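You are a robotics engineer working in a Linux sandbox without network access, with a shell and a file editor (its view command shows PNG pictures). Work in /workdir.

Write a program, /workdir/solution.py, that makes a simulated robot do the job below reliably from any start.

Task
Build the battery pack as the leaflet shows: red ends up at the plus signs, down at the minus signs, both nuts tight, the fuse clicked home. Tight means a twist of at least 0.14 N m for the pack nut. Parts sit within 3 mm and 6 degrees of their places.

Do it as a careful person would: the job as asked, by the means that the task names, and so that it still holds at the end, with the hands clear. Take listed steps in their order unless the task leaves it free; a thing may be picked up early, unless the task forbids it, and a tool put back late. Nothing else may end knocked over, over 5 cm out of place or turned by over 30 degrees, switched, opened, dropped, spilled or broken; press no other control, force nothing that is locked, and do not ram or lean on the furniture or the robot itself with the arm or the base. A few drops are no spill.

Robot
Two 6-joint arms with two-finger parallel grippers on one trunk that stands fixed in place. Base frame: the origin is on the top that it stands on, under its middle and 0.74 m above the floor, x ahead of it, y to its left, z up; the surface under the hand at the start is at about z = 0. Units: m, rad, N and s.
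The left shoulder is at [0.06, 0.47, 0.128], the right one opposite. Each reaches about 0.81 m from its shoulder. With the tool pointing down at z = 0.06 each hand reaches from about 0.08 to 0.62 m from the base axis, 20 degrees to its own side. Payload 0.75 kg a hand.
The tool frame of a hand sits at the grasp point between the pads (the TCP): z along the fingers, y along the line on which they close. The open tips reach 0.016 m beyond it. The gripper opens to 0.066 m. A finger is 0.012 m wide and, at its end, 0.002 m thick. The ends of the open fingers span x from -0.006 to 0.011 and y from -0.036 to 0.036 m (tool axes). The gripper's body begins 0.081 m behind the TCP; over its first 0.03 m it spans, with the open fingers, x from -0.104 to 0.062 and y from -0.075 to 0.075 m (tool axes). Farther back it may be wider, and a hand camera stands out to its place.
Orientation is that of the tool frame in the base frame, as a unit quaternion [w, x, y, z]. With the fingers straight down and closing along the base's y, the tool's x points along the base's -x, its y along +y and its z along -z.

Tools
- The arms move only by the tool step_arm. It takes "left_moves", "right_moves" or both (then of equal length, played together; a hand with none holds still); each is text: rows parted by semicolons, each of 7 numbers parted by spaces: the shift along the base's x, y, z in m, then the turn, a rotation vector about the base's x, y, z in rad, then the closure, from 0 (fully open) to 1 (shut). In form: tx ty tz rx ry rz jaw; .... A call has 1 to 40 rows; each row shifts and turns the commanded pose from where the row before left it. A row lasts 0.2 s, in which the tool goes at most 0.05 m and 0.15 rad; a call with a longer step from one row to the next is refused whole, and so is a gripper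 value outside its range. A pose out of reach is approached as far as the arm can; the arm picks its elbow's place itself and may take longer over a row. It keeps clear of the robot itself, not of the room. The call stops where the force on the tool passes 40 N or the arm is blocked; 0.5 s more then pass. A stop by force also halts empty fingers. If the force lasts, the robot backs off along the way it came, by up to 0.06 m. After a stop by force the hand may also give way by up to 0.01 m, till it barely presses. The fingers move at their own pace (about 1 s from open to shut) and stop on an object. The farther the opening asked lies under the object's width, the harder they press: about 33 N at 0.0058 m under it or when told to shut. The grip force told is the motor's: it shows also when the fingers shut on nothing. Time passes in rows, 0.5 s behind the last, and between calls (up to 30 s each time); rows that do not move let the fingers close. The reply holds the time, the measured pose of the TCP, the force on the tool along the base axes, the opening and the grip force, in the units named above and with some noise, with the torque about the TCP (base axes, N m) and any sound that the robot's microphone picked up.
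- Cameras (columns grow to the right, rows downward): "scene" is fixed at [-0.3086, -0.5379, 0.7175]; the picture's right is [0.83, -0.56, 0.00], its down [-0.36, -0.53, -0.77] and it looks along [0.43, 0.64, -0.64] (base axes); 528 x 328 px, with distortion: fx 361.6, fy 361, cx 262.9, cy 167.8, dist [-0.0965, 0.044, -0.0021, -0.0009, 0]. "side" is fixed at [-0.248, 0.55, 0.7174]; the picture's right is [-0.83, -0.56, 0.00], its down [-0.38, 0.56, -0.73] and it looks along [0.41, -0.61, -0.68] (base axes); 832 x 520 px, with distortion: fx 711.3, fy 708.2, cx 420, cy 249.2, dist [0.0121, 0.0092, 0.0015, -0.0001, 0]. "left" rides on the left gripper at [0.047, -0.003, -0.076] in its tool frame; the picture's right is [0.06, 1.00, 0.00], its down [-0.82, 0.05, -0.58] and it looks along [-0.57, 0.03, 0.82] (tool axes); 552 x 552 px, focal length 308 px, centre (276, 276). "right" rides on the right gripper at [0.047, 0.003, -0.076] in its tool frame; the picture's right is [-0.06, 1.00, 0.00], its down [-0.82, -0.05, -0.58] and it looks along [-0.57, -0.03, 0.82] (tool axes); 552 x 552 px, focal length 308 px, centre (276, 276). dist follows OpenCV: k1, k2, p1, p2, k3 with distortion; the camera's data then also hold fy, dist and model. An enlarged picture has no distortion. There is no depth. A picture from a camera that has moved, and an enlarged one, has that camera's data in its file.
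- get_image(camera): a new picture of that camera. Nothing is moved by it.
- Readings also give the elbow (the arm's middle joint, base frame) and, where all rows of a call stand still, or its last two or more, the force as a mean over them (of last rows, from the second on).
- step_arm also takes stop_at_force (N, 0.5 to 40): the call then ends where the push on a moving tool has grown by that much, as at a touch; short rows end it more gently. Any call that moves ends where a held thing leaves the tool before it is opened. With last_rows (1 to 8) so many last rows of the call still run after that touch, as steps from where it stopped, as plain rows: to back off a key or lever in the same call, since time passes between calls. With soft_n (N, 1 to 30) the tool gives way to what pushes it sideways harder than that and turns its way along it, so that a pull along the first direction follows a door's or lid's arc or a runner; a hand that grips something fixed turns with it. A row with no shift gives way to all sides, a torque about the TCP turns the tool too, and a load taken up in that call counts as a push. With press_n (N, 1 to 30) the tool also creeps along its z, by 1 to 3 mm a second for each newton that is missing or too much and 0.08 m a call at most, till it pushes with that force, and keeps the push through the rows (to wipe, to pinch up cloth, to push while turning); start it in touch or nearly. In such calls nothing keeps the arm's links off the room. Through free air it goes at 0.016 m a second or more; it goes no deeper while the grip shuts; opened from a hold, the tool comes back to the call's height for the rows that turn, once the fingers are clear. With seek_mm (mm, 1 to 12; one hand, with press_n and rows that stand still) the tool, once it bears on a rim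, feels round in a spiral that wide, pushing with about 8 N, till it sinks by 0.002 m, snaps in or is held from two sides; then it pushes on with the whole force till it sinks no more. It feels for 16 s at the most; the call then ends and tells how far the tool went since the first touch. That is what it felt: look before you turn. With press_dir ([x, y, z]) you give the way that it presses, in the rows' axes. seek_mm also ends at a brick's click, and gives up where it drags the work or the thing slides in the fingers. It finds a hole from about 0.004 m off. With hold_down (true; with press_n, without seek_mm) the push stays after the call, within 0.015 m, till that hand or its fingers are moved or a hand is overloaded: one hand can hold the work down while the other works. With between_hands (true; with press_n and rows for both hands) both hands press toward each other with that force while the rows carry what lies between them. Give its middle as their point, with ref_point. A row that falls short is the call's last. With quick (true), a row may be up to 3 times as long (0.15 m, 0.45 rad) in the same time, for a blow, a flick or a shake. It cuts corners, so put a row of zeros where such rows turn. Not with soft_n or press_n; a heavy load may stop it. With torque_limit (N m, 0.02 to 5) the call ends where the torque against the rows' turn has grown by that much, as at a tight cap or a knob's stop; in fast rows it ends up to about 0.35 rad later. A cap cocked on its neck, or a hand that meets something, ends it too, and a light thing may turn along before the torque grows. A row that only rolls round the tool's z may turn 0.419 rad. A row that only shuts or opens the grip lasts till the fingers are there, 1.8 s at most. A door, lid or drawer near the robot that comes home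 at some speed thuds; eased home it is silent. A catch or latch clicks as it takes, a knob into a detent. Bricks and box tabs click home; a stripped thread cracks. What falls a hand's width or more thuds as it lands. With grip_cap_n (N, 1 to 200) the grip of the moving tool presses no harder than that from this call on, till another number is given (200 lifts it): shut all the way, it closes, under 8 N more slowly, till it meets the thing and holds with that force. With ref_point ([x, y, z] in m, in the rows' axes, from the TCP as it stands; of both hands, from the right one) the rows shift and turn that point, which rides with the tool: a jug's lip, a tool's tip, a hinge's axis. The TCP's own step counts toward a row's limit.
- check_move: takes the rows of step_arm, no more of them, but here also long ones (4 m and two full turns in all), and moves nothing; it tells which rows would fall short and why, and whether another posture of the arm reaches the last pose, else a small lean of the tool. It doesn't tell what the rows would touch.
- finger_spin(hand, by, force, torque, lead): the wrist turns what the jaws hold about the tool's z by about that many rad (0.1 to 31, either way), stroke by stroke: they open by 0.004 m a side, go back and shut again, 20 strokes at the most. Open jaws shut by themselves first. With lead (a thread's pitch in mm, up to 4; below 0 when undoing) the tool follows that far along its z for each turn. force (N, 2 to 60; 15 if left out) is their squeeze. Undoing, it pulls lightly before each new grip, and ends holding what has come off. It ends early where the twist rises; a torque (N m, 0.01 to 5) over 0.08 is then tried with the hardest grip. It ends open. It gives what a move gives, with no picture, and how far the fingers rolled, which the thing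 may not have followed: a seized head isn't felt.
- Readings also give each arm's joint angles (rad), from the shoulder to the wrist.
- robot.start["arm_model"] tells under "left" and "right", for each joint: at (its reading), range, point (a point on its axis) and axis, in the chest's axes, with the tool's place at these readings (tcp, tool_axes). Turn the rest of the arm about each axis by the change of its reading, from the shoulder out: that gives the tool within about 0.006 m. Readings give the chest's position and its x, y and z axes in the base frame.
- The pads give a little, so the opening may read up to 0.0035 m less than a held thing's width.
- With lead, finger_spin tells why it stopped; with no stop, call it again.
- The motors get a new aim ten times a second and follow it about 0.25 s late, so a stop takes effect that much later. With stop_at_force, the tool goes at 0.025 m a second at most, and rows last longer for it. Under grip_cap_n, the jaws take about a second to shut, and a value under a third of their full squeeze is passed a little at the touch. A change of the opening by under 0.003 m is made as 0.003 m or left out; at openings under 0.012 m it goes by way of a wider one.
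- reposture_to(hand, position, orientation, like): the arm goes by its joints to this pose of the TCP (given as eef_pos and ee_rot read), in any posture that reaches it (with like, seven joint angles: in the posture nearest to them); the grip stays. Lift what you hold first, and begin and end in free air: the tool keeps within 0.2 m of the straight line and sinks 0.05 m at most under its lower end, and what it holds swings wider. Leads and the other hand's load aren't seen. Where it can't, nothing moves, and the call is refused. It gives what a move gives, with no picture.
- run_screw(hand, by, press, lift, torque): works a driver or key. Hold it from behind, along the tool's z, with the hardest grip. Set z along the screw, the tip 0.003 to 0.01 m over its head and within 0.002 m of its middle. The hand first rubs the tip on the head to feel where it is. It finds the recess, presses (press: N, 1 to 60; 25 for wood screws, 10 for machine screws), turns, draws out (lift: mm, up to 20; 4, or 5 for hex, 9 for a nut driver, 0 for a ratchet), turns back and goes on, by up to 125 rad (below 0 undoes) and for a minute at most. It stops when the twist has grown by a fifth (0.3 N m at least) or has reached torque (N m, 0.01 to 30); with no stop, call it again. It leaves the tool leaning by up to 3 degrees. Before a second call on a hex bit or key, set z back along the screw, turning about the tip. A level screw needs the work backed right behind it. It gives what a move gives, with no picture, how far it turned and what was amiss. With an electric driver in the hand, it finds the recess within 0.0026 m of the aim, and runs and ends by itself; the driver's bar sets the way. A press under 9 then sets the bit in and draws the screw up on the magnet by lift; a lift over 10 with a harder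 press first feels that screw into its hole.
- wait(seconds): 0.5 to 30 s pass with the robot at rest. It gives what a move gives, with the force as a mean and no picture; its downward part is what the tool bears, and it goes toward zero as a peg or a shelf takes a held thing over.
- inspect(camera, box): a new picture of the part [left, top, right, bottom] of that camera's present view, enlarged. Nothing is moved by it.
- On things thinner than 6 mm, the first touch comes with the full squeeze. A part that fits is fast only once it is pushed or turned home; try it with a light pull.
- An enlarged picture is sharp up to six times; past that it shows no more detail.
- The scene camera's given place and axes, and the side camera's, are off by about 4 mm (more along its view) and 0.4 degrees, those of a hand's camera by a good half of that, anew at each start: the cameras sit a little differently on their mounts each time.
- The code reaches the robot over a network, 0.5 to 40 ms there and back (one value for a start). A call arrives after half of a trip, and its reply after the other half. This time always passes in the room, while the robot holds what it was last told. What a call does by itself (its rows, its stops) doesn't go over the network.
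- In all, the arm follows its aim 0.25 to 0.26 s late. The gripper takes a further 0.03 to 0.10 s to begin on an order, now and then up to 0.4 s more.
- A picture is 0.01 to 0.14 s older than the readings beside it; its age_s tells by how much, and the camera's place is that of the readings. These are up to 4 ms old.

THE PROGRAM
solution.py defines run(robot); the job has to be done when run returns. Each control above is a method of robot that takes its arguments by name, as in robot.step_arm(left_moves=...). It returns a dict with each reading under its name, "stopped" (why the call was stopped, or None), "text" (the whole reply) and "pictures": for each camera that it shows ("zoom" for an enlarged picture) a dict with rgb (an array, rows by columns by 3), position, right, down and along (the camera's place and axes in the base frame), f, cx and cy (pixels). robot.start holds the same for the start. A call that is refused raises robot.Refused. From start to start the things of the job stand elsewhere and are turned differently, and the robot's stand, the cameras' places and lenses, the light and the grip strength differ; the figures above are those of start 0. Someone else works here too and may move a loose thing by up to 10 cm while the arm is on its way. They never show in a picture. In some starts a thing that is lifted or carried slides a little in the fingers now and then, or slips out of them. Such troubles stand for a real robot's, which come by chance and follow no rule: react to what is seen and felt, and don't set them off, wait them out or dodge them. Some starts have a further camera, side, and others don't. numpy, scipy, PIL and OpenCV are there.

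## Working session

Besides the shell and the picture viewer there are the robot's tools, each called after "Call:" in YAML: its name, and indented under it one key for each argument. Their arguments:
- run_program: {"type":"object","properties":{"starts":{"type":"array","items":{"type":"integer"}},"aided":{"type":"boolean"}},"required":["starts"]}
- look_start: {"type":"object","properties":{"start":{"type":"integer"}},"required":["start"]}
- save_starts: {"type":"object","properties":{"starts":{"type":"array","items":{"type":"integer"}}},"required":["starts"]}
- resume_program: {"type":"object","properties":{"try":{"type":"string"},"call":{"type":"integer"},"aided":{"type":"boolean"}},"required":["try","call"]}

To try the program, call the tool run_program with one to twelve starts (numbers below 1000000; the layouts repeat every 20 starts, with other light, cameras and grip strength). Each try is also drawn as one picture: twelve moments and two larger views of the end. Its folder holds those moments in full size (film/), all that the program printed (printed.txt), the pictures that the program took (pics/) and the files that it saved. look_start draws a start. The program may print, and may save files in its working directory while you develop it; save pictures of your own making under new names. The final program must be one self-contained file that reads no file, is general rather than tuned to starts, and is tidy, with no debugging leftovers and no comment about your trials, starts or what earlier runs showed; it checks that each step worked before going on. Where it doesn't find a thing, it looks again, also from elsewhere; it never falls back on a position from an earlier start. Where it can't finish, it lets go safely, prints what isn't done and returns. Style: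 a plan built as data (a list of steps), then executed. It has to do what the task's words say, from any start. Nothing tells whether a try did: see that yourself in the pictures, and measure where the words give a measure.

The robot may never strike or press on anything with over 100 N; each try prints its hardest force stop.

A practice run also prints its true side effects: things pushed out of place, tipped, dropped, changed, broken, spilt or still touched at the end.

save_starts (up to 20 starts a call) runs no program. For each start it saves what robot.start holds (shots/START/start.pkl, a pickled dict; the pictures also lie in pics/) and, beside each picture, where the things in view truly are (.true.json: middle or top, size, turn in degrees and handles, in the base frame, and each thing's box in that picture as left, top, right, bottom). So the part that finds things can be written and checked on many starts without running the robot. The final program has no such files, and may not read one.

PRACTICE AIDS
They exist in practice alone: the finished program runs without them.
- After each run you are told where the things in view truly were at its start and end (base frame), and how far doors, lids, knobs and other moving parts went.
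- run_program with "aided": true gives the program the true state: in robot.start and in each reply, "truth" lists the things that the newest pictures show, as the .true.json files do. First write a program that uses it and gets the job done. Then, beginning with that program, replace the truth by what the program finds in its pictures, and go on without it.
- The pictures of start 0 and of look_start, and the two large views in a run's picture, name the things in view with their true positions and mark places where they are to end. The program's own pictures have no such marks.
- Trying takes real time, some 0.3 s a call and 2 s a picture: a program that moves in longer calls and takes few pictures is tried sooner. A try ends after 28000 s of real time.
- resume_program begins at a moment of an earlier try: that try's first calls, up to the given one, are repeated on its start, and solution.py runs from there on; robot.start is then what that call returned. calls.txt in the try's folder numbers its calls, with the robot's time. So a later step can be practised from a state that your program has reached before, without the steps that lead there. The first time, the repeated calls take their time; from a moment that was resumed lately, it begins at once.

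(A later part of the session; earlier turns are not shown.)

```bash
cd /workdir && ls -la . dev dev/src runs && cat dev/src/a_geom.py dev/src/b_shape.py
```

```text
.:
total 36
drwxr-xr-x  7 agent agent 4096 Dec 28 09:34 .
drwxr-xr-x 22 root  root  4096 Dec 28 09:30 ..
drwxr-xr-x  3 agent agent 4096 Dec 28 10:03 dev
drwxr-xr-x  2 agent agent 4096 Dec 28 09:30 pics
drwxr-xr-x 10 agent agent 4096 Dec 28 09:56 runs
drwxr-xr-x 22 agent agent 4096 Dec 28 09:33 shots
-rw-r--r--  1 agent agent 7413 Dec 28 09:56 solution.py
drwxr-xr-x  3 agent agent 4096 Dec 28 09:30 start0

dev:
total 27672
drwxr-xr-x 3 agent agent     4096 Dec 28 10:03 .
drwxr-xr-x 7 agent agent     4096 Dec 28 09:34 ..
-rw-r--r-- 1 agent agent     4297 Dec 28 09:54 dv.py
-rw-r--r-- 1 agent agent     1631 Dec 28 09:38 e1.py
-rw-r--r-- 1 agent agent     1564 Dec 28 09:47 e2.py
-rw-r--r-- 1 agent agent     2703 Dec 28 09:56 e3.py
-rw-r--r-- 1 agent agent     2353 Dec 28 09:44 kin.py
-rw-r--r-- 1 agent agent     2528 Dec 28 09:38 lib0.py
-rw-r--r-- 1 agent agent     4710 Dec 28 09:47 lib1.py
-rw-r--r-- 1 agent agent   834825 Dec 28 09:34 m_scene0.jpg
-rw-r--r-- 1 agent agent   787560 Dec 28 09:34 m_scene1.jpg
-rw-r--r-- 1 agent agent   828481 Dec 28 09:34 m_side0.jpg
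-rw-r--r-- 1 agent agent   814581 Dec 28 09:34 m_side1.jpg
-rw-r--r-- 1 agent agent      498 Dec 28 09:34 mont.py
-rw-r--r-- 1 agent agent 20192236 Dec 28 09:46 r1.pkl
-rw-r--r-- 1 agent agent   546839 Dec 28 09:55 r4.pkl
-rw-r--r-- 1 agent agent      983 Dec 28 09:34 show.py
drwxr-xr-x 2 agent agent     4096 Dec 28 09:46 src
-rw-r--r-- 1 agent agent  1078108 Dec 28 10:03 t.png
-rw-r--r-- 1 agent agent     1284 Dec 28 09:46 t1.py
-rw-r--r-- 1 agent agent  3147304 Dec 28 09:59 t2.png
-rw-r--r-- 1 agent agent      887 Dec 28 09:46 t2.py
-rw-r--r-- 1 agent agent      506 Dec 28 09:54 t3.py
-rw-r--r-- 1 agent agent     1298 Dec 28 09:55 t4.py
-rw-r--r-- 1 agent agent     1194 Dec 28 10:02 t5.py
-rw-r--r-- 1 agent agent     1945 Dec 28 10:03 t6.py
-rw-r--r-- 1 agent agent      669 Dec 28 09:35 tile.py
-rw-r--r-- 1 agent agent      660 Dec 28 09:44 tri.py

dev/src:
total 28
drwxr-xr-x 2 agent agent 4096 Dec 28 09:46 .
drwxr-xr-x 3 agent agent 4096 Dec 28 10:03 ..
-rw-r--r-- 1 agent agent 1877 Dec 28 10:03 a_geom.py
-rw-r--r-- 1 agent agent 6007 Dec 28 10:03 b_shape.py
-rw-r--r-- 1 agent agent 7041 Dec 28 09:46 c_fit.py

runs:
total 40
drwxr-xr-x 10 agent agent 4096 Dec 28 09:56 .
drwxr-xr-x  7 agent agent 4096 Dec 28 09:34 ..
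drwxr-xr-x  3 agent agent 4096 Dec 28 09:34 002_start1
drwxr-xr-x  4 agent agent 4096 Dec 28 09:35 003_start9
drwxr-xr-x  4 agent agent 4096 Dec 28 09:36 004_start9
drwxr-xr-x  4 agent agent 4096 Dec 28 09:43 005_start16
drwxr-xr-x  4 agent agent 4096 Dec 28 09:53 006_start16
drwxr-xr-x  4 agent agent 4096 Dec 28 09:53 006_start57
drwxr-xr-x  4 agent agent 4096 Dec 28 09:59 007_start12
drwxr-xr-x  4 agent agent 4096 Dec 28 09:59 007_start6
import itertools

import cv2
import numpy as np
from scipy.spatial import ConvexHull
from scipy.spatial.transform import Rotation

MM = 1e-3
DEG = np.pi / 180
EX, EY, EZ = np.eye(3)


# ---------------------------------------------------------------- geometry

def rot(vector):
    return cv2.Rodrigues(np.array(vector, float))[0]


def rotvec(matrix):
    return Rotation.from_matrix(matrix).as_rotvec()


def pose(position=(0, 0, 0), matrix=np.eye(3)):
    T = np.eye(4)
    T[:3, :3], T[:3, 3] = matrix, position
    return T


def flat(x, y, z=0.0, yaw=0.0):
    return pose((x, y, z), rot(yaw * EZ))


def inv(T):
    return pose(-T[:3, :3].T @ T[:3, 3], T[:3, :3].T)


def apply(T, points):
    return np.asarray(points, float) @ T[:3, :3].T + T[:3, 3]


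def nudge(six):
    return pose(six[:3], rot(six[3:]))


def six_of(T):
    return np.r_[T[:3, 3], rotvec(T[:3, :3])]


def shifted(T, shift):
    return pose(T[:3, 3] + shift, T[:3, :3])


def unit(v):
    return np.asarray(v, float) / max(np.linalg.norm(v), 1e-12)


def norm(v):
    return float(np.linalg.norm(v))


def wrap(angle):
    return (angle + np.pi) % (2 * np.pi) - np.pi


def yaw_of(T):
    return float(np.arctan2(T[1, 0], T[0, 0]))


def angle_between(a, b):
    return float(np.arccos(np.clip(unit(a) @ unit(b), -1, 1)))


def swing(a, b):
    """The least rotation that takes direction a to direction b."""
    axis = np.cross(a, b)
    if norm(axis) < 1e-9:
        axis = np.cross(a, EX if abs(unit(a)[0]) < 0.9 else EY)
    return rot(unit(axis) * angle_between(a, b))


def between(A, B, share):
    turn = rotvec(B[:3, :3] @ A[:3, :3].T)
    return pose(A[:3, 3] + share * (B[:3, 3] - A[:3, 3]), rot(share * turn) @ A[:3, :3])


def fingers_down(yaw):
    """Tool axes with the fingers down and the hand's camera looking along yaw."""
    return rot(yaw * EZ) @ np.diag([-1.0, 1.0, -1.0])


# ---------------------------------------------------------------- shapes and their edges

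# A paint is a mix of red, green and blue that is higher on a surface than around it.
RED = (1.0, -0.7, -0.5)
GREEN = (-0.7, 1.0, -0.6)
BLUE = (-0.6, -0.5, 1.0)
ORANGE = (1.0, -0.3, -0.8)
YELLOW = (0.5, 0.3, -0.9)
RED_RIM = (1.0, -0.3, -0.3)
BLUE_RIM = (-0.4, 0.0, 1.0)
DARK = (-0.2, -0.5, -0.2)
LIGHT = (0.2, 0.5, 0.2)
NOT_BLUE = (0.6, 0.4, -0.9)
ANY = (0.0, 0.0, 0.0)


def straight_edge(a, b, inward, paint, gap):
    a, b = np.array(a, float), np.array(b, float)
    count = max(2, int(round(norm(b - a) / gap)))
    points = a + np.outer((np.arange(count) + 0.5) / count, b - a)
    return np.hstack([points, np.tile(np.r_[unit(b - a), inward, paint], (count, 1))])


def round_edge(x, y, z, radius, paint, gap):
    count = max(12, int(round(2 * np.pi * radius / gap)))
    turn = (np.arange(count) + 0.5) * 2 * np.pi / count
    out = np.c_[np.cos(turn), np.sin(turn), np.zeros(count)]
    return np.hstack([out * radius + (x, y, z), np.cross(EZ, out), -out, np.tile(paint, (count, 1))])


NO_EDGE = np.zeros((0, 12))


class Box:
    """A block along the part's axes; edges() gives rows of point, tangent, inward, paint."""

    def __init__(self, xs, ys, zs, paint=None, gap=3.0):
        self.span = np.array([xs, ys, zs], float) * MM
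        self.paint, self.gap = paint, gap * MM

    def edges(self, eye):
        rows, span = [NO_EDGE], self.span
        if self.paint is None:
            return NO_EDGE
        for (i, j), (s, t) in itertools.product(((0, 1), (0, 2), (1, 2)), itertools.product((0, 1), repeat=2)):
            face_i = (eye[i] - span[i, s]) * (2 * s - 1) > 0
            face_j = (eye[j] - span[j, t]) * (2 * t - 1) > 0
            if face_i != face_j:
                a, b, inward = span[:, 0].copy(), span[:, 1].copy(), np.zeros(3)
                a[i] = b[i] = span[i, s]
                a[j] = b[j] = span[j, t]
                inward[i], inward[j] = 1 - 2 * s, 1 - 2 * t
                rows.append(straight_edge(a, b, inward, self.paint, self.gap))
        return np.vstack(rows)

    def hides(self, points, eye):
        way = eye - points
        way[np.abs(way) < 1e-9] = 1e-9
        a, b = (self.span[:, 0] + 1e-4 - points) / way, (self.span[:, 1] - 1e-4 - points) / way
        return np.maximum(np.minimum(a, b).max(1), 0) < np.minimum(np.maximum(a, b).min(1), 1)


class Rod:
    """A cylinder along the part's z; ends names the ends whose outline shows."""

    def __init__(self, x, y, zs, radius, paint=None, ends=(0, 1), gap=2.0):
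        self.at, self.zs, self.radius = np.array([x, y]) * MM, np.array(zs) * MM, radius * MM
        self.paint, self.ends, self.gap = paint, ends, gap * MM

    def edges(self, eye):
        if self.paint is None:
            return NO_EDGE
        rows, to_eye = [NO_EDGE], eye[:2] - self.at
        if norm(to_eye) > 1.3 * self.radius:
            for side in (-1, 1):
                turn = np.arctan2(to_eye[1], to_eye[0]) + side * np.arccos(self.radius / norm(to_eye))
                out = np.array([np.cos(turn), np.sin(turn)])
                ends = [np.r_[self.at + self.radius * out, z] for z in self.zs]
                rows.append(straight_edge(*ends, np.r_[-out, 0], self.paint, self.gap))
        for end in self.ends:
            ring = round_edge(*self.at, self.zs[end], self.radius, self.paint, self.gap)
            wall_shows = np.sum((ring[:, :3] - eye) * ring[:, 6:9], axis=1) > 0
            face_shows = (eye[2] - self.zs[end]) * (2 * end - 1) > 0
            ring[:, 8] = 1 - 2 * end
            rows.append(ring[wall_shows != face_shows])
        return np.vstack(rows)

    def hides(self, points, eye):
        way, off = eye - points, points[:, :2] - self.at
        way[np.abs(way) < 1e-9] = 1e-9
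        a, b = np.sum(way[:, :2] ** 2, axis=1), np.sum(way[:, :2] * off, axis=1)
        root = b * b - a * (np.sum(off ** 2, axis=1) - (self.radius - 1e-4) ** 2)
        half = np.sqrt(np.maximum(root, 0))
        z0, z1 = (self.zs[0] + 1e-4 - points[:, 2]) / way[:, 2], (self.zs[1] - 1e-4 - points[:, 2]) / way[:, 2]
        enter = np.maximum.reduce([(-b - half) / a, np.minimum(z0, z1), np.zeros(len(a))])
        leave = np.minimum.reduce([(-b + half) / a, np.maximum(z0, z1), np.ones(len(a))])
        return (root > 0) & (enter < leave)


class Wedge:
    """The convex hull of some corners; it only hides things."""

    def __init__(self, corners):
        self.faces = ConvexHull(np.array(corners) * MM).equations

    def edges(self, eye):
        return NO_EDGE

    def hides(self, points, eye):
        height, rate = points @ self.faces[:, :3].T + self.faces[:, 3], (eye - points) @ self.faces[:, :3].T
        cross = -height / np.where(np.abs(rate) < 1e-12, 1e-12, rate)
        return np.where(rate < 0, cross, 0).max(1) < np.where(rate >= 0, cross, 1).min(1)


class Mark:
    """Edges that show wherever nothing hides them."""

    def __init__(self, rows):
        self.rows = rows

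    def edges(self, eye):
        return self.rows

    def hides(self, points, eye):
        return np.zeros(len(points), bool)


def disc(x, y, z, radius, paint, gap=2.0):
    return Mark(round_edge(x * MM, y * MM, z * MM, radius * MM, paint, gap * MM))


def band(z, radius, paint):
    """A border round a cylinder, with the paint above it."""
    rows = round_edge(0, 0, z * MM, radius * MM, paint, 1.5 * MM)
    rows[:, 6:9] = EZ
    return Mark(rows)


def patch(xs, ys, z, paint, gap=2.0):
    corners = np.array([(xs[0], ys[0], z), (xs[1], ys[0], z), (xs[1], ys[1], z), (xs[0], ys[1], z)]) * MM
    return Mark(np.vstack([straight_edge(a, b, np.cross(EZ, unit(b - a)), paint, gap * MM)
                           for a, b in zip(corners, np.roll(corners, -1, axis=0))]))


def minus(paint):
    return tuple(-c for c in paint)


def hidden_by(shape, points, eye):
    hidden = np.zeros(len(points), bool)
    for piece in shape:
        hidden |= piece.hides(points, eye)
    return hidden
```

```bash
cd /workdir && cat dev/src/c_fit.py dev/dv.py dev/kin.py
```

```text
# ---------------------------------------------------------------- fitting shapes to pictures

class View:
    """A picture with its camera's pose; cover lists (shape, pose) of things that may be in the way."""

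    def __init__(self, picture, camera, cover=()):
        self.rgb = picture["rgb"].astype(np.float32)
        self.f, self.centre = picture["f"], np.array([picture["cx"], picture["cy"]]) - 0.5
        self.camera, self.cover = camera, list(cover)
        self.size = np.array(self.rgb.shape[1::-1])
        self.blurs = {}

    def blurred(self, width):
        if width not in self.blurs:
            self.blurs[width] = cv2.GaussianBlur(self.rgb, (0, 0), width)
        return self.blurs[width]

    def project(self, points):
        local = apply(inv(self.camera), points)
        return self.centre + self.f * local[..., :2] / np.maximum(local[..., 2:], 1e-3)

    def ray(self, pixels):
        pixels = (np.asarray(pixels, float) - self.centre) / self.f
        return np.concatenate([pixels, np.ones(pixels.shape[:-1] + (1,))], axis=-1) @ self.camera[:3, :3].T

    def on_level(self, pixels, z):
        ray = self.ray(pixels)
        return self.camera[:3, 3] + ray * (z - self.camera[2, 3]) / np.minimum(ray[..., 2:], -1e-3)

    def shows(self, points):
        """Which of the points are in the picture and not behind its cover."""
        pixels = self.project(points)
        shown = np.all((pixels > 3) & (pixels < self.size - 4), axis=1)
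        for shape, T in self.cover:
            back = inv(T)
            shown &= ~hidden_by(shape, apply(back, points), apply(back, self.camera[:3, 3]))
        return shown

    def sample(self, pixels, blur=0.6):
        pixels = np.asarray(pixels, np.float32)
        return cv2.remap(self.blurred(blur), pixels[..., 0], pixels[..., 1], cv2.INTER_LINEAR,
                         borderMode=cv2.BORDER_REPLICATE)

    def outline(self, shape, T):
        """The shape's visible edge points: in its own frame, in the picture, outward normals, paints."""
        eye = apply(inv(T), self.camera[:3, 3])
        rows = np.vstack([piece.edges(eye) for piece in shape])
        rows = rows[~hidden_by(shape, rows[:, :3], eye)]
        rows = rows[self.shows(apply(T, rows[:, :3]))]
        pixels, ahead, inside = (self.project(apply(T, rows[:, :3] + 1e-4 * step))
                                 for step in (0, rows[:, 3:6], rows[:, 6:9]))
        normals = (ahead - pixels)[:, ::-1] * (1, -1)
        normals /= np.maximum(np.linalg.norm(normals, axis=1, keepdims=True), 1e-9)
        normals *= np.where(np.sum(normals * (inside - pixels), axis=1) > 0, -1, 1)[:, None]
        return rows[:, :3], pixels, normals, rows[:, 9:]


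def contrast(step, paints):
    """How well colour steps (inside less outside; points by tries by rgb) agree with the paints."""
    plain = 0.4 * np.linalg.norm(step, axis=2)
    return np.where(np.any(paints, axis=1)[:, None], np.einsum("ntc,nc->nt", step, paints), plain)


def find_edges(view, shape, T, reach):
    """For each visible edge point, how far out along its normal the edge is seen (pixels), or nan."""
    points, pixels, normals, paints = view.outline(shape, T)
    if not len(points):
        return points, pixels, normals, np.zeros(0)
    offsets = np.arange(-reach - 1, reach + 1.01, 0.5)
    profile = view.sample(pixels[:, None] + offsets[None, :, None] * normals[:, None])
    score, offsets = contrast(profile[:, :-4] - profile[:, 4:], paints), offsets[2:-2]
    peaks = (score[:, 1:-1] >= score[:, :-2]) & (score[:, 1:-1] > score[:, 2:]) & (score[:, 1:-1] > 11)
    liking = peaks * np.sqrt(np.abs(score[:, 1:-1])) * np.exp(-0.5 * (offsets[1:-1] / reach) ** 2)
    best, rows = liking.argmax(1) + 1, np.arange(len(points))
    before, top, after = (score[rows, best + k] for k in (-1, 0, 1))
    found = offsets[best] + 0.25 * (before - after) / np.minimum(before - 2 * top + after, -1e-6)
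    return points, pixels, normals, np.where(peaks.any(1), found, np.nan)


def snap(view, shape, T, reach, turns=(0.0,)):
    """Slide the shape across the picture (reach in m), at each turn about z, to where its edges match best."""
    depth = apply(inv(view.camera), T[:3, 3])[2]
    span = reach * view.f / max(depth, 0.03)
    stride = max(1.5, span / 14)
    slides = np.array([(u, v) for u in np.arange(-14, 15) * stride for v in np.arange(-14, 15) * stride
                       if np.hypot(u, v) <= span])
    blur = round(0.6 * stride, 1)
    best = (-np.inf, T)
    for turn in turns:
        turned = T @ flat(0, 0, 0, turn)
        _, pixels, normals, paints = view.outline(shape, turned)
        if len(pixels) < 12:
            continue
        some = slice(None, None, max(1, len(pixels) // 150))
        pixels, out = pixels[some, None] + slides[None], stride * normals[some, None]
        step = view.sample(pixels - out, blur) - view.sample(pixels + out, blur)
        score = np.clip(contrast(step, paints[some]), -10, 35).mean(0)
        score *= 1 - 0.15 * np.sum(slides ** 2, axis=1) / max(span, 1) ** 2
        if score.max() > best[0]:
            best = (score.max(), shifted(turned, view.camera[:3, :2] @ slides[score.argmax()] * depth / view.f))
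    return best[1]


class Fit:
    """A fitted pose, the share and number of edge points that agree, and what they tell (information)."""

    def __init__(self, T, share=0.0, count=0, information=np.zeros((6, 6)), evidence=None):
        self.pose, self.share, self.count, self.information = T, share, count, information
        self.evidence = T if evidence is None else evidence


def fit(views, shape, T, spread, prior=None, reaches=(6, 4, 3, 2, 2)):
    """Fit the shape's pose to the views; spread is how far it may be from prior, along and about its axes."""
    prior = T if prior is None else prior
    stiffness = np.diag(1 / np.square(spread))
    for reach in reaches:
        slopes, gaps, total = [], [], 0
        for view in views:
            points, pixels, normals, found = find_edges(view, shape, T, reach)
            seen, total = np.isfinite(found), total + len(found)
            points, pixels, normals = points[seen], pixels[seen], normals[seen]
            slopes.append(np.stack([np.sum((view.project(apply(T @ nudge(1e-6 * step), points)) - pixels) * normals,
                                           axis=1) * 1e6 for step in np.eye(6)], axis=1))
            gaps.append(found[seen])
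        slopes, gaps = np.vstack(slopes), np.concatenate(gaps)
        if len(gaps) < 8:
            return Fit(T)
        away, step = six_of(inv(prior) @ T), np.zeros(6)
        for scale in np.geomspace(reach, max(0.6, reach / 4), 5):
            weights = 1 / (1 + ((gaps - slopes @ step) / scale) ** 2) ** 2
            information = slopes.T @ (weights[:, None] * slopes)
            step = np.linalg.solve(information + stiffness, slopes.T @ (weights * gaps) - stiffness @ away)
        T = T @ nudge(step)
    agree = int(np.sum(np.abs(gaps - slopes @ step) < 1.0))
    return Fit(T, agree / total, agree, information)


# dev helpers
import glob,pickle,sys,os
_here=os.path.dirname(os.path.abspath(__file__))
for _f in sorted(glob.glob(_here+'/src/*.py')): exec(compile(open(_f).read(),_f,'exec'))
np.set_printoptions(precision=2,suppress=True,linewidth=200)
def campose(p):
    R=np.c_[p['right'],p['down'],p['along']]; u,_,v=np.linalg.svd(R); return pose(p['position'],u@v)
def decode(p):
    p=dict(p)
    if isinstance(p['rgb'],bytes): p['rgb']=cv2.imdecode(np.frombuffer(p['rgb'],np.uint8),1)[:,:,::-1]
    return p
def draw(view,items,k=2,crop=True,found=True,pad=25):
    im=cv2.resize(np.clip(view.rgb,0,255).astype(np.uint8)[:,:,::-1],None,fx=k,fy=k,interpolation=cv2.INTER_CUBIC).copy(); allp=[]
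    for shape,T in items:
        P,px,n,f=find_edges(view,shape,T,2); allp.append(px)
        for p,ff in zip(px,f):
            c=(0,255,255) if abs(ff)<1 else (255,0,255)
            cv2.circle(im,tuple(((p+.5)*k*16-8).astype(int)),16,c,-1,cv2.LINE_AA,4)
    if crop and len(np.vstack(allp)):
        a=np.vstack(allp); c=(a.min(0)+a.max(0))/2; h=(a.max(0)-a.min(0)).max()/2+pad
        lo=np.maximum((c-h)*k,0).astype(int); hi=((c+h)*k).astype(int); im=im[lo[1]:hi[1],lo[0]:hi[0]]
    return im
def sheet(ims,name='t.png',cols=3,w=520,labels=None):
    out=[]
    for i,im in enumerate(ims):
        s=w/max(im.shape[:2]); im=cv2.resize(im,None,fx=s,fy=s,interpolation=cv2.INTER_AREA if s<1 else cv2.INTER_CUBIC)
        o=np.zeros((w,w,3),np.uint8); o[:im.shape[0],:im.shape[1]]=im[:w,:w]
        if labels: cv2.putText(o,str(labels[i]),(3,14),0,.5,(0,0,0),3); cv2.putText(o,str(labels[i]),(3,14),0,.5,(0,255,255),1)
        out.append(o)
    while len(out)%cols: out.append(np.zeros((w,w,3),np.uint8))
    cv2.imwrite(_here+'/'+name,np.vstack([np.hstack(out[i:i+cols]) for i in range(0,len(out),cols)]))
def refine_dims(make,d,free,obs,iters=6,reach=2.5,pspread=None):
    """obs: list of [views, T]; joint fit of dims and poses"""
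    for it in range(iters):
        S=make(d); Sk=[make({**d,k:d[k]+1e-3}) for k in free]; H=np.eye(len(free))*0.3; g=np.zeros(len(free)); tot=[]
        for o in obs:
            views,T=o; o[1]=T=fit(views,S,T,pspread or [.01]*3+[.05]*3,reaches=(3,2,2)).pose
            A=[];B=[];r=[]
            for v in views:
                P,px,n,f=find_edges(v,S,T,reach); ok=np.isfinite(f); P,px,n,f=P[ok],px[ok],n[ok],f[ok]
                if not len(P): continue
                eye=apply(inv(T),v.camera[:3,3]); cols=[]
                for s in Sk:
                    Q=np.vstack([p.edges(eye) for p in s])[:,:3]; dd=np.linalg.norm(P[:,None]-Q[None],axis=2); Q=np.where(dd.min(1)[:,None]<5e-6,Q[dd.argmin(1)],P)
                    cols.append(np.sum((v.project(apply(T,Q))-px)*n,1)*1e3)
                A.append(np.stack(cols,1)); r.append(f)
                B.append(np.stack([np.sum((v.project(apply(T@nudge(1e-6*s),P))-px)*n,1)*1e6 for s in np.eye(6)],1))
            if not A: continue
            A,B,r=np.vstack(A),np.vstack(B),np.concatenate(r); w=1/(1+(r/1.0)**2); tot.append(r)
            K=np.linalg.inv(B.T@(w[:,None]*B)+np.diag(1/np.square(pspread or [.01]*3+[.05]*3))); AB=A.T@(w[:,None]*B)
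            H+=A.T@(w[:,None]*A)-AB@K@AB.T; g+=A.T@(w*r)-AB@K@(B.T@(w*r))
        s=np.linalg.solve(H,g)
        for k,x in zip(free,s): d[k]+=x
        tot=np.concatenate(tot)
    print('med|r|',np.median(np.abs(tot)).round(3),len(tot),{k:round(float(d[k]),2) for k in free})
    return d
def plot(series,title='',w=420,h=260,xs=None):
    im=np.full((h,w,3),255,np.uint8); lo=min(np.nanmin(s) for s in series); hi=max(np.nanmax(s) for s in series)+1e-9
    st=10**np.floor(np.log10((hi-lo)/2)); st*= 2 if (hi-lo)/st>10 else 1
    Y=lambda y:int(h-8-(y-lo)/(hi-lo)*(h-26))
    for g in np.arange(np.ceil(lo/st)*st,hi,st): cv2.line(im,(0,Y(g)),(w,Y(g)),(220,220,220)); cv2.putText(im,f'{g:.3g}',(0,Y(g)),0,.33,(0,0,0))
    for s,c in zip(series,[(200,80,0),(0,0,220),(0,150,0),(150,0,150),(0,150,200),(0,0,0)]):
        x=np.linspace(28,w-4,len(s)) if xs is None else 28+(np.array(xs)-min(xs))/(max(xs)-min(xs))*(w-32)
        pts=[(int(a),Y(b)) for a,b in zip(x,s) if np.isfinite(b)]
        if xs is None: cv2.polylines(im,[np.array(pts)],False,c,1,cv2.LINE_AA)
        for p in pts: cv2.circle(im,p,2,c,-1)
    cv2.putText(im,title,(40,12),0,.42,(0,0,0)); return im
import numpy as np, pickle
from scipy.spatial.transform import Rotation as Rot
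from lib0 import *
IDX=[0,1,3,4,5,6]
class Kin:
    def __init__(s,h):
        s.sg=1 if h=='left' else -1
        s.base=np.array([0.06,0.47*s.sg,0.128])
    def frames(s,q):
        R=Rz(-s.sg*q[0]); p=s.base.copy(); P=[p]; A=[np.array([0,0,-s.sg*1.])]
        y=lambda a: rv([0,a,0]); z=Rz
        P.append(p); A.append(R[:,1]); R=R@y(q[1]); p=p+R@[0.05955,0,0.3]
        P.append(p); A.append(R[:,1]); R=R@y(q[2]); p=p+R@[0,0,0.3]
        P.append(p); A.append(-R[:,2]*s.sg); R=R@z(-s.sg*q[3])
        P.append(p); A.append(R[:,1]); R=R@y(q[4]); p=p+R@[0,0,0.1997]
        P.append(p); A.append(-R[:,2]*s.sg); R=R@z(-s.sg*q[5])
        return p,R,np.array(P),np.array(A)
    def fk(s,q): return s.frames(q)[:2]
    def jac(s,q):
        p,R,P,A=s.frames(q); return np.vstack([np.cross(A,p-P).T,A.T])
    def ik(s,p,R,q):
        q=np.array(q,float)
        for i in range(30):
            p0,R0=s.fk(q); e=np.r_[p-p0,logR(R@R0.T)]
            if np.abs(e).max()<1e-8: break
            J=s.jac(q); q=q+np.linalg.solve(J.T@J+1e-7*np.eye(6),J.T@e)
        return q
if __name__=='__main__':
    D=pickle.load(open('../runs/005_start16/log.pkl','rb')); L=D['log']
    np.set_printoptions(precision=2,suppress=True,linewidth=200)
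    for h in('left','right'):
        k=Kin(h); m=D['start']['arm_model'][h]; q=np.array(m['at'])[IDX]
        p,R,P,A=k.frames(q); print(p-[0,0,.128]-m['tcp'],(R.T-m['tool_axes']).round(3),(A-np.array(m['axis'])[IDX]).round(3))
        E=[]
        for l in L:
            st=l['state']; p,R=k.fk(np.array(st[h+'_joint angles'])[IDX]); E.append(np.r_[(p-st[h+'_eef_pos'])*1e3,np.degrees(logR(R@quat2R(st[h+'_ee_rot']).T))])
        print(np.mean(E,0),np.std(E,0))
    h='left'; k=Kin(h); st=D['start']; pc=np.array(st[h+'_eef_pos']); Rc=quat2R(st[h+'_ee_rot'])
    for i,l in enumerate(L):
        if h+'_moves' not in l['args']: continue
        for row in l['args'][h+'_moves'].split(';'):
            v=np.array(row.split(),float); pc=pc+v[:3]; Rc=rv(v[3:6])@Rc
        st=l['state']; q=np.array(st[h+'_joint angles'])[IDX]
        q=k.ik(np.array(st[h+'_eef_pos']),quat2R(st[h+'_ee_rot']),q); qc=k.ik(pc,Rc,q)
        tau=k.jac(q).T@np.r_[st[h+'_force'],st[h+'_torque']]
        if i<46 or i>92: print(i,np.degrees(q),np.degrees(qc-q),tau)
```

```bash
cd /workdir && cat dev/lib1.py dev/t1.py dev/t6.py dev/show.py dev/tile.py
```

```text
import numpy as np, cv2, pickle, time
from scipy.spatial.transform import Rotation as Rot
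def quat2R(q): return Rot.from_quat([q[1],q[2],q[3],q[0]]).as_matrix()
def rv(v): return Rot.from_rotvec(v).as_matrix()
def logR(R): return Rot.from_matrix(R).as_rotvec()
DOWN=np.diag([-1.,1,-1])
def Rz(a): return rv([0,0,a])
def down(yaw,pitch=0): return Rz(yaw)@rv([0,pitch,0])@DOWN
class Dev:
    def __init__(s,robot):
        s.r=robot; s.last=robot.start; s.jaw={'left':0,'right':0}; s.log=[]
    def call(s,name,tag='',**k):
        t=time.time()
        r=getattr(s.r,name)(**k); s.last=r if 'left_eef_pos' in r else s.last
        rr={a:b for a,b in r.items() if a not in('pictures',)}
        rr['pictures']={c:{a:(b if a!='rgb' else cv2.imencode('.png',b[:,:,::-1])[1].tobytes()) for a,b in p.items()} for c,p in r.get('pictures',{}).items()}
        s.log.append(dict(name=name,tag=tag,args=k,reply=rr,state={a:b for a,b in s.last.items() if a not in('pictures','text')},real=time.time()-t))
        return r
    def pose(s,h): return np.array(s.last[h+'_eef_pos']),quat2R(s.last[h+'_ee_rot'])
    def rel(s,h,dp,dr=(0,0,0),step=0.03,rstep=0.12,tag='',hold=0,**k):
        dp=np.array(dp,float); dr=np.array(dr,float)
        n=int(max(1,np.ceil(np.linalg.norm(dp)/step),np.ceil(np.linalg.norm(dr)/rstep)))
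        row=' '.join(f'{x:.6f}' for x in [*(dp/n),*(dr/n),s.jaw[h]])
        rows=[row]*n+[f'0 0 0 0 0 0 {s.jaw[h]}']*hold
        while rows:
            r=s.call('step_arm',tag,**{h+'_moves':';'.join(rows[:40])},**k); rows=rows[40:]
            if r['stopped']: print('STOP',r['stopped']); break
        return r
    def goto(s,h,p,R,it=1,**k):
        for i in range(it):
            p0,R0=s.pose(h); r=s.rel(h,np.array(p)-p0,logR(R@R0.T),**k)
        return r
    def err(s,h,p,R):
        p0,R0=s.pose(h); return np.round((p0-p)*1e3,1),np.round(np.degrees(logR(R0@R.T)),2)
    def grip(s,h,j,**k):
        s.jaw[h]=j; return s.call('step_arm',**{h+'_moves':f'0 0 0 0 0 0 {j}'},**k)
    def pic(s,c,tag=''): return s.call('get_image',tag,camera=c)['pictures'][c]
    def zoom(s,c,box,tag=''): return s.call('inspect',tag,camera=c,box=[int(x) for x in box])['pictures']['zoom']
    def save(s): pickle.dump(dict(log=s.log,start={a:b for a,b in s.r.start.items() if a!='pictures'}),open('log.pkl','wb'))
def truth(r,n): return [t for t in r['truth'] if t['name']==n]
def proj(p,X):
    d=np.array(X)-p['position']; z=d@p['along']
    return np.array([p['cx']+p['f']*(d@p['right'])/z, p['cy']+p['f']*(d@p['down'])/z])
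IDX=[0,1,3,4,5,6]
class Kin:
    def __init__(s,h):
        s.sg=1 if h=='left' else -1
        s.base=np.array([0.06,0.47*s.sg,0.128])
    def frames(s,q):
        R=Rz(-s.sg*q[0]); p=s.base.copy(); P=[p]; A=[np.array([0,0,-s.sg*1.])]
        y=lambda a: rv([0,a,0]); z=Rz
        P.append(p); A.append(R[:,1]); R=R@y(q[1]); p=p+R@[0.05955,0,0.3]
        P.append(p); A.append(R[:,1]); R=R@y(q[2]); p=p+R@[0,0,0.3]
        P.append(p); A.append(-R[:,2]*s.sg); R=R@z(-s.sg*q[3])
        P.append(p); A.append(R[:,1]); R=R@y(q[4]); p=p+R@[0,0,0.1997]
        P.append(p); A.append(-R[:,2]*s.sg); R=R@z(-s.sg*q[5])
        return p,R,np.array(P),np.array(A)
    def fk(s,q): return s.frames(q)[:2]
    def jac(s,q):
        p,R,P,A=s.frames(q); return np.vstack([np.cross(A,p-P).T,A.T])
    def ik(s,p,R,q):
        q=np.array(q,float)
        for i in range(30):
            p0,R0=s.fk(q); e=np.r_[p-p0,logR(R@R0.T)]
            if np.abs(e).max()<1e-8: break
            J=s.jac(q); q=q+np.linalg.solve(J.T@J+1e-7*np.eye(6),J.T@e)
        return q

class JD(Dev):
    """joint-space commands with own book-keeping of the commanded pose"""
    def init(s):
        s.k={h:Kin(h) for h in('left','right')}; s.qc={h:s.q(h) for h in s.k}
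    def q(s,h): return s.k[h].ik(*s.pose(h),np.array(s.last[h+'_joint angles'])[IDX])
    def rows(s,h,qs):
        out=[]
        for q in qs:
            p0,R0=s.k[h].fk(s.qc[h]); p,R=s.k[h].fk(q); s.qc[h]=np.array(q)
            out.append(' '.join(f'{x:.7f}' for x in [*(p-p0),*logR(R@R0.T),s.jaw[h]]))
        return ';'.join(out)
    def jmove(s,d,tag='',**k):
        r=s.call('step_arm',tag,**{h+'_moves':s.rows(h,qs) for h,qs in d.items()},**k)
        s.log[-1]['qc']={h:q.copy() for h,q in s.qc.items()}; s.log[-1]['q']={h:s.q(h) for h in s.k}
        if r['stopped']: print('STOP',r['stopped'])
        return r
    def path(s,h,p,R,n=None,step=0.03):
        p0,R0=s.k[h].fk(s.qc[h]); dr=logR(R@R0.T); q=s.qc[h]; out=[]
        n=n or int(max(1,np.ceil(np.linalg.norm(p-p0)/step),np.ceil(np.linalg.norm(dr)/0.13)))
        for i in range(1,n+1):
            q=s.k[h].ik(p0+(p-p0)*i/n,rv(dr*i/n)@R0,q); out.append(q)
        return out
from dv import *
def holder(d):
    s=[Box((-62,62),(-30,30),(d['b0'],d['b1']),DARK,4)]
    for i in(-1,0,1):
        for j in(-1,1):
            plus=(i==0)==(j>0); p=RED_RIM if plus else BLUE_RIM; x,y=i*d['px'],j*d['py']
            s+=[Rod(x,y,(6,d['zi']),d['ro']),disc(x,y,d['zr'],d['ro'],p,3),disc(x,y,d['zi'],d['ri'],minus(p),3)]
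    for i in(-1,1):
        s+=[Rod(i*d['xp'],0,(20,d['zs']),d['rp'],ANY,(),3),Rod(i*d['xp'],0,(d['zs']+2,92),d['rt'],ANY,(),1.5),Box((-36,36),sorted((i*24,i*26)),(6,25))]
    return s
d=dict(b0=1.5,b1=6,px=24,py=12,zr=26,zi=24.5,ro=11.5,ri=9.4,xp=52,zs=75,rp=3.5,rt=2.5)
if __name__=='__main__':
  L=pickle.load(open('../runs/005_start16/log.pkl','rb'))['log']
  ims=[];res=[]
  for l in L:
    if l['name']!='get_image': continue
    h=l['args']['camera']; p=decode(l['reply']['pictures'][h]); v=View(p,campose(p))
    T0=flat(0.238,-0.002,0,115*DEG); S=holder(d)
    T=snap(v,S,T0,0.03,np.radians([-6,-3,0,3,6])); F=fit([v],S,T,[.03]*3+[.1]*3,reaches=(6,6,4,4,3,2,2))
    C=T0@inv(F.pose)@v.camera
    print(h,round(F.share,2),F.count,(C[:3,3]-v.camera[:3,3])*1e3,np.degrees(rotvec(C[:3,:3]@v.camera[:3,:3].T)))
    ims.append(draw(v,[(S,F.pose)],3)); res.append((h,p,F.pose,l['state']))
  pickle.dump(res,open('r1.pkl','wb'))
  sheet(ims[::4])
from dv import *
MOUNT={'left':nudge(np.array([0.047,-0.003,-0.076,-0.49044,-0.46129,1.45982])),'right':nudge(np.array([0.047,0.003,-0.076,-0.46907,-0.49763,1.57467]))}
def tips(d,w=0.066):
    out=[]
    for s in(-1,1):
        P=lambda x,y,z:np.array([x*MM,s*(w/2+y*MM),z*MM])
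        A,B=P(d['ax'],0,16),P(d['bx'],0,16)
        out+=[straight_edge(A,B,-EZ,DARK,0.7*MM),straight_edge(B,P(d['ex'],3.2,-14),EX+s*EY,DARK,1.5*MM),straight_edge(P(d['ax'],d['oy0'],16),P(d['ax']+6,d['oy'],-14),-EX-EZ,DARK,1.5*MM)]
    return [Mark(np.vstack(out))]
d=dict(ax=8.4,bx=-1.5,ex=-9.4,oy0=1,oy=15)
obs=[]
for i,w in zip((6,8,10,12),[.0659,.0461,.0259,.013]):
    p=dict(rgb=cv2.imread(f'../runs/007_start12/pics/{i:03d}_right.png')[:,:,::-1],f=308.4,cx=276,cy=276); obs.append((View(p,MOUNT['right']),w))
from scipy.optimize import least_squares
keys=list(d)
x=np.r_[list(d.values()),0,0,0]
for reach in(12,8,4,3,2,2):
    A=[];r=[]
    for v,w in obs:
        mk=lambda x:(tips(dict(zip(keys,x[:5])),w),pose(x[5:]*MM))
        S,T=mk(x); P,px,n,f=find_edges(v,S,T,reach); ok=np.isfinite(f); c=[]
        for k in range(8):
            S2,T2=mk(x+1e-4*np.eye(8)[k]); c.append(np.sum((v.outline(S2,T2)[1]-px)*n,1)*1e4)
        A.append(np.stack(c,1)[ok]); r.append(f[ok])
    A=np.vstack(A); r=np.concatenate(r); wt=1/(1+(r/(reach/2))**2); x+=np.linalg.solve(A.T@(wt[:,None]*A)+np.diag([10,.01,.01,.01,.01,.01,.01,.01]),A.T@(wt*r))
print(x,np.median(abs(r)))
d=dict(zip(keys,x[:5])); S=tips(d); ims=[draw(obs[0][0],[(tips(d,.0659),pose(x[5:]*MM))],3)]
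for h in MOUNT:
    o=[]
    for s in range(20):
        v=View(pickle.load(open(f'../shots/{s}/start.pkl','rb'))['pictures'][h],MOUNT[h])
        T=snap(v,S,np.eye(4),.006); F=fit([v],S,T,[.003]*3+[.003]*3,np.eye(4)); o.append(np.r_[F.pose[:3,3]*1e3,np.degrees(rotvec(F.pose[:3,:3])),F.share])
    o=np.array(o); print(o.T); print(np.median(o,0),o.std(0)); ims.append(draw(v,[(S,F.pose)],3))
sheet(ims)
import json,glob,pickle,numpy as np
for s in range(20):
    th={}
    allt=[]
    for f in glob.glob(f'shots/{s}/pics/*.true.json'):
        for t in json.load(open(f))['things']:
            k=(t['name'],tuple(t['centre']))
            th[k]=t
    d=pickle.load(open(f'shots/{s}/start.pkl','rb'))
    print('== start',s, 'side',d['pictures']['side']['position'],d['pictures']['side']['rgb'].shape,round(d['pictures']['side']['f']),'scene',d['pictures']['scene']['position'],d['pictures']['scene']['rgb'].shape,round(d['pictures']['scene']['f']), d['pictures']['left']['rgb'].shape, d['pictures']['left']['f'])
    print('   L',d['left_eef_pos'],'R',d['right_eef_pos'], d['arm_model']['left']['point'][1])
    print('   cells', [ (t['centre'],t['tilt']) for k,t in sorted(th.items()) if k[0]=='pack cell'])
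    print('   ', '; '.join(f"{k[0].split()[-1] if 'tray' not in k[0] else k[0]} {t['centre']} {t['yaw']:.0f} t{t['tilt']}" for k,t in sorted(th.items()) if k[0]!='pack cell'))
import sys,cv2,numpy as np
# usage: tile.py out cols width files...
out,cols,w=sys.argv[1],int(sys.argv[2]),int(sys.argv[3])
ims=[]
for f in sys.argv[4:]:
    im=cv2.imread(f); h=int(round(im.shape[0]*w/im.shape[1]))
    im=cv2.resize(im,(w,h),interpolation=cv2.INTER_AREA if w<im.shape[1] else cv2.INTER_CUBIC)
    cv2.putText(im,f.split('/')[-1][:-4],(3,14),0,0.5,(0,255,255),1)
    ims.append(im)
rows=[]
for i in range(0,len(ims),cols):
    r=ims[i:i+cols]; H=max(x.shape[0] for x in r)
    r=[np.vstack([x,np.zeros((H-x.shape[0],w,3),np.uint8)]) for x in r]+[np.zeros((H,w,3),np.uint8)]*(cols-len(r))
    rows.append(np.hstack(r))
cv2.imwrite(out,np.vstack(rows))
```

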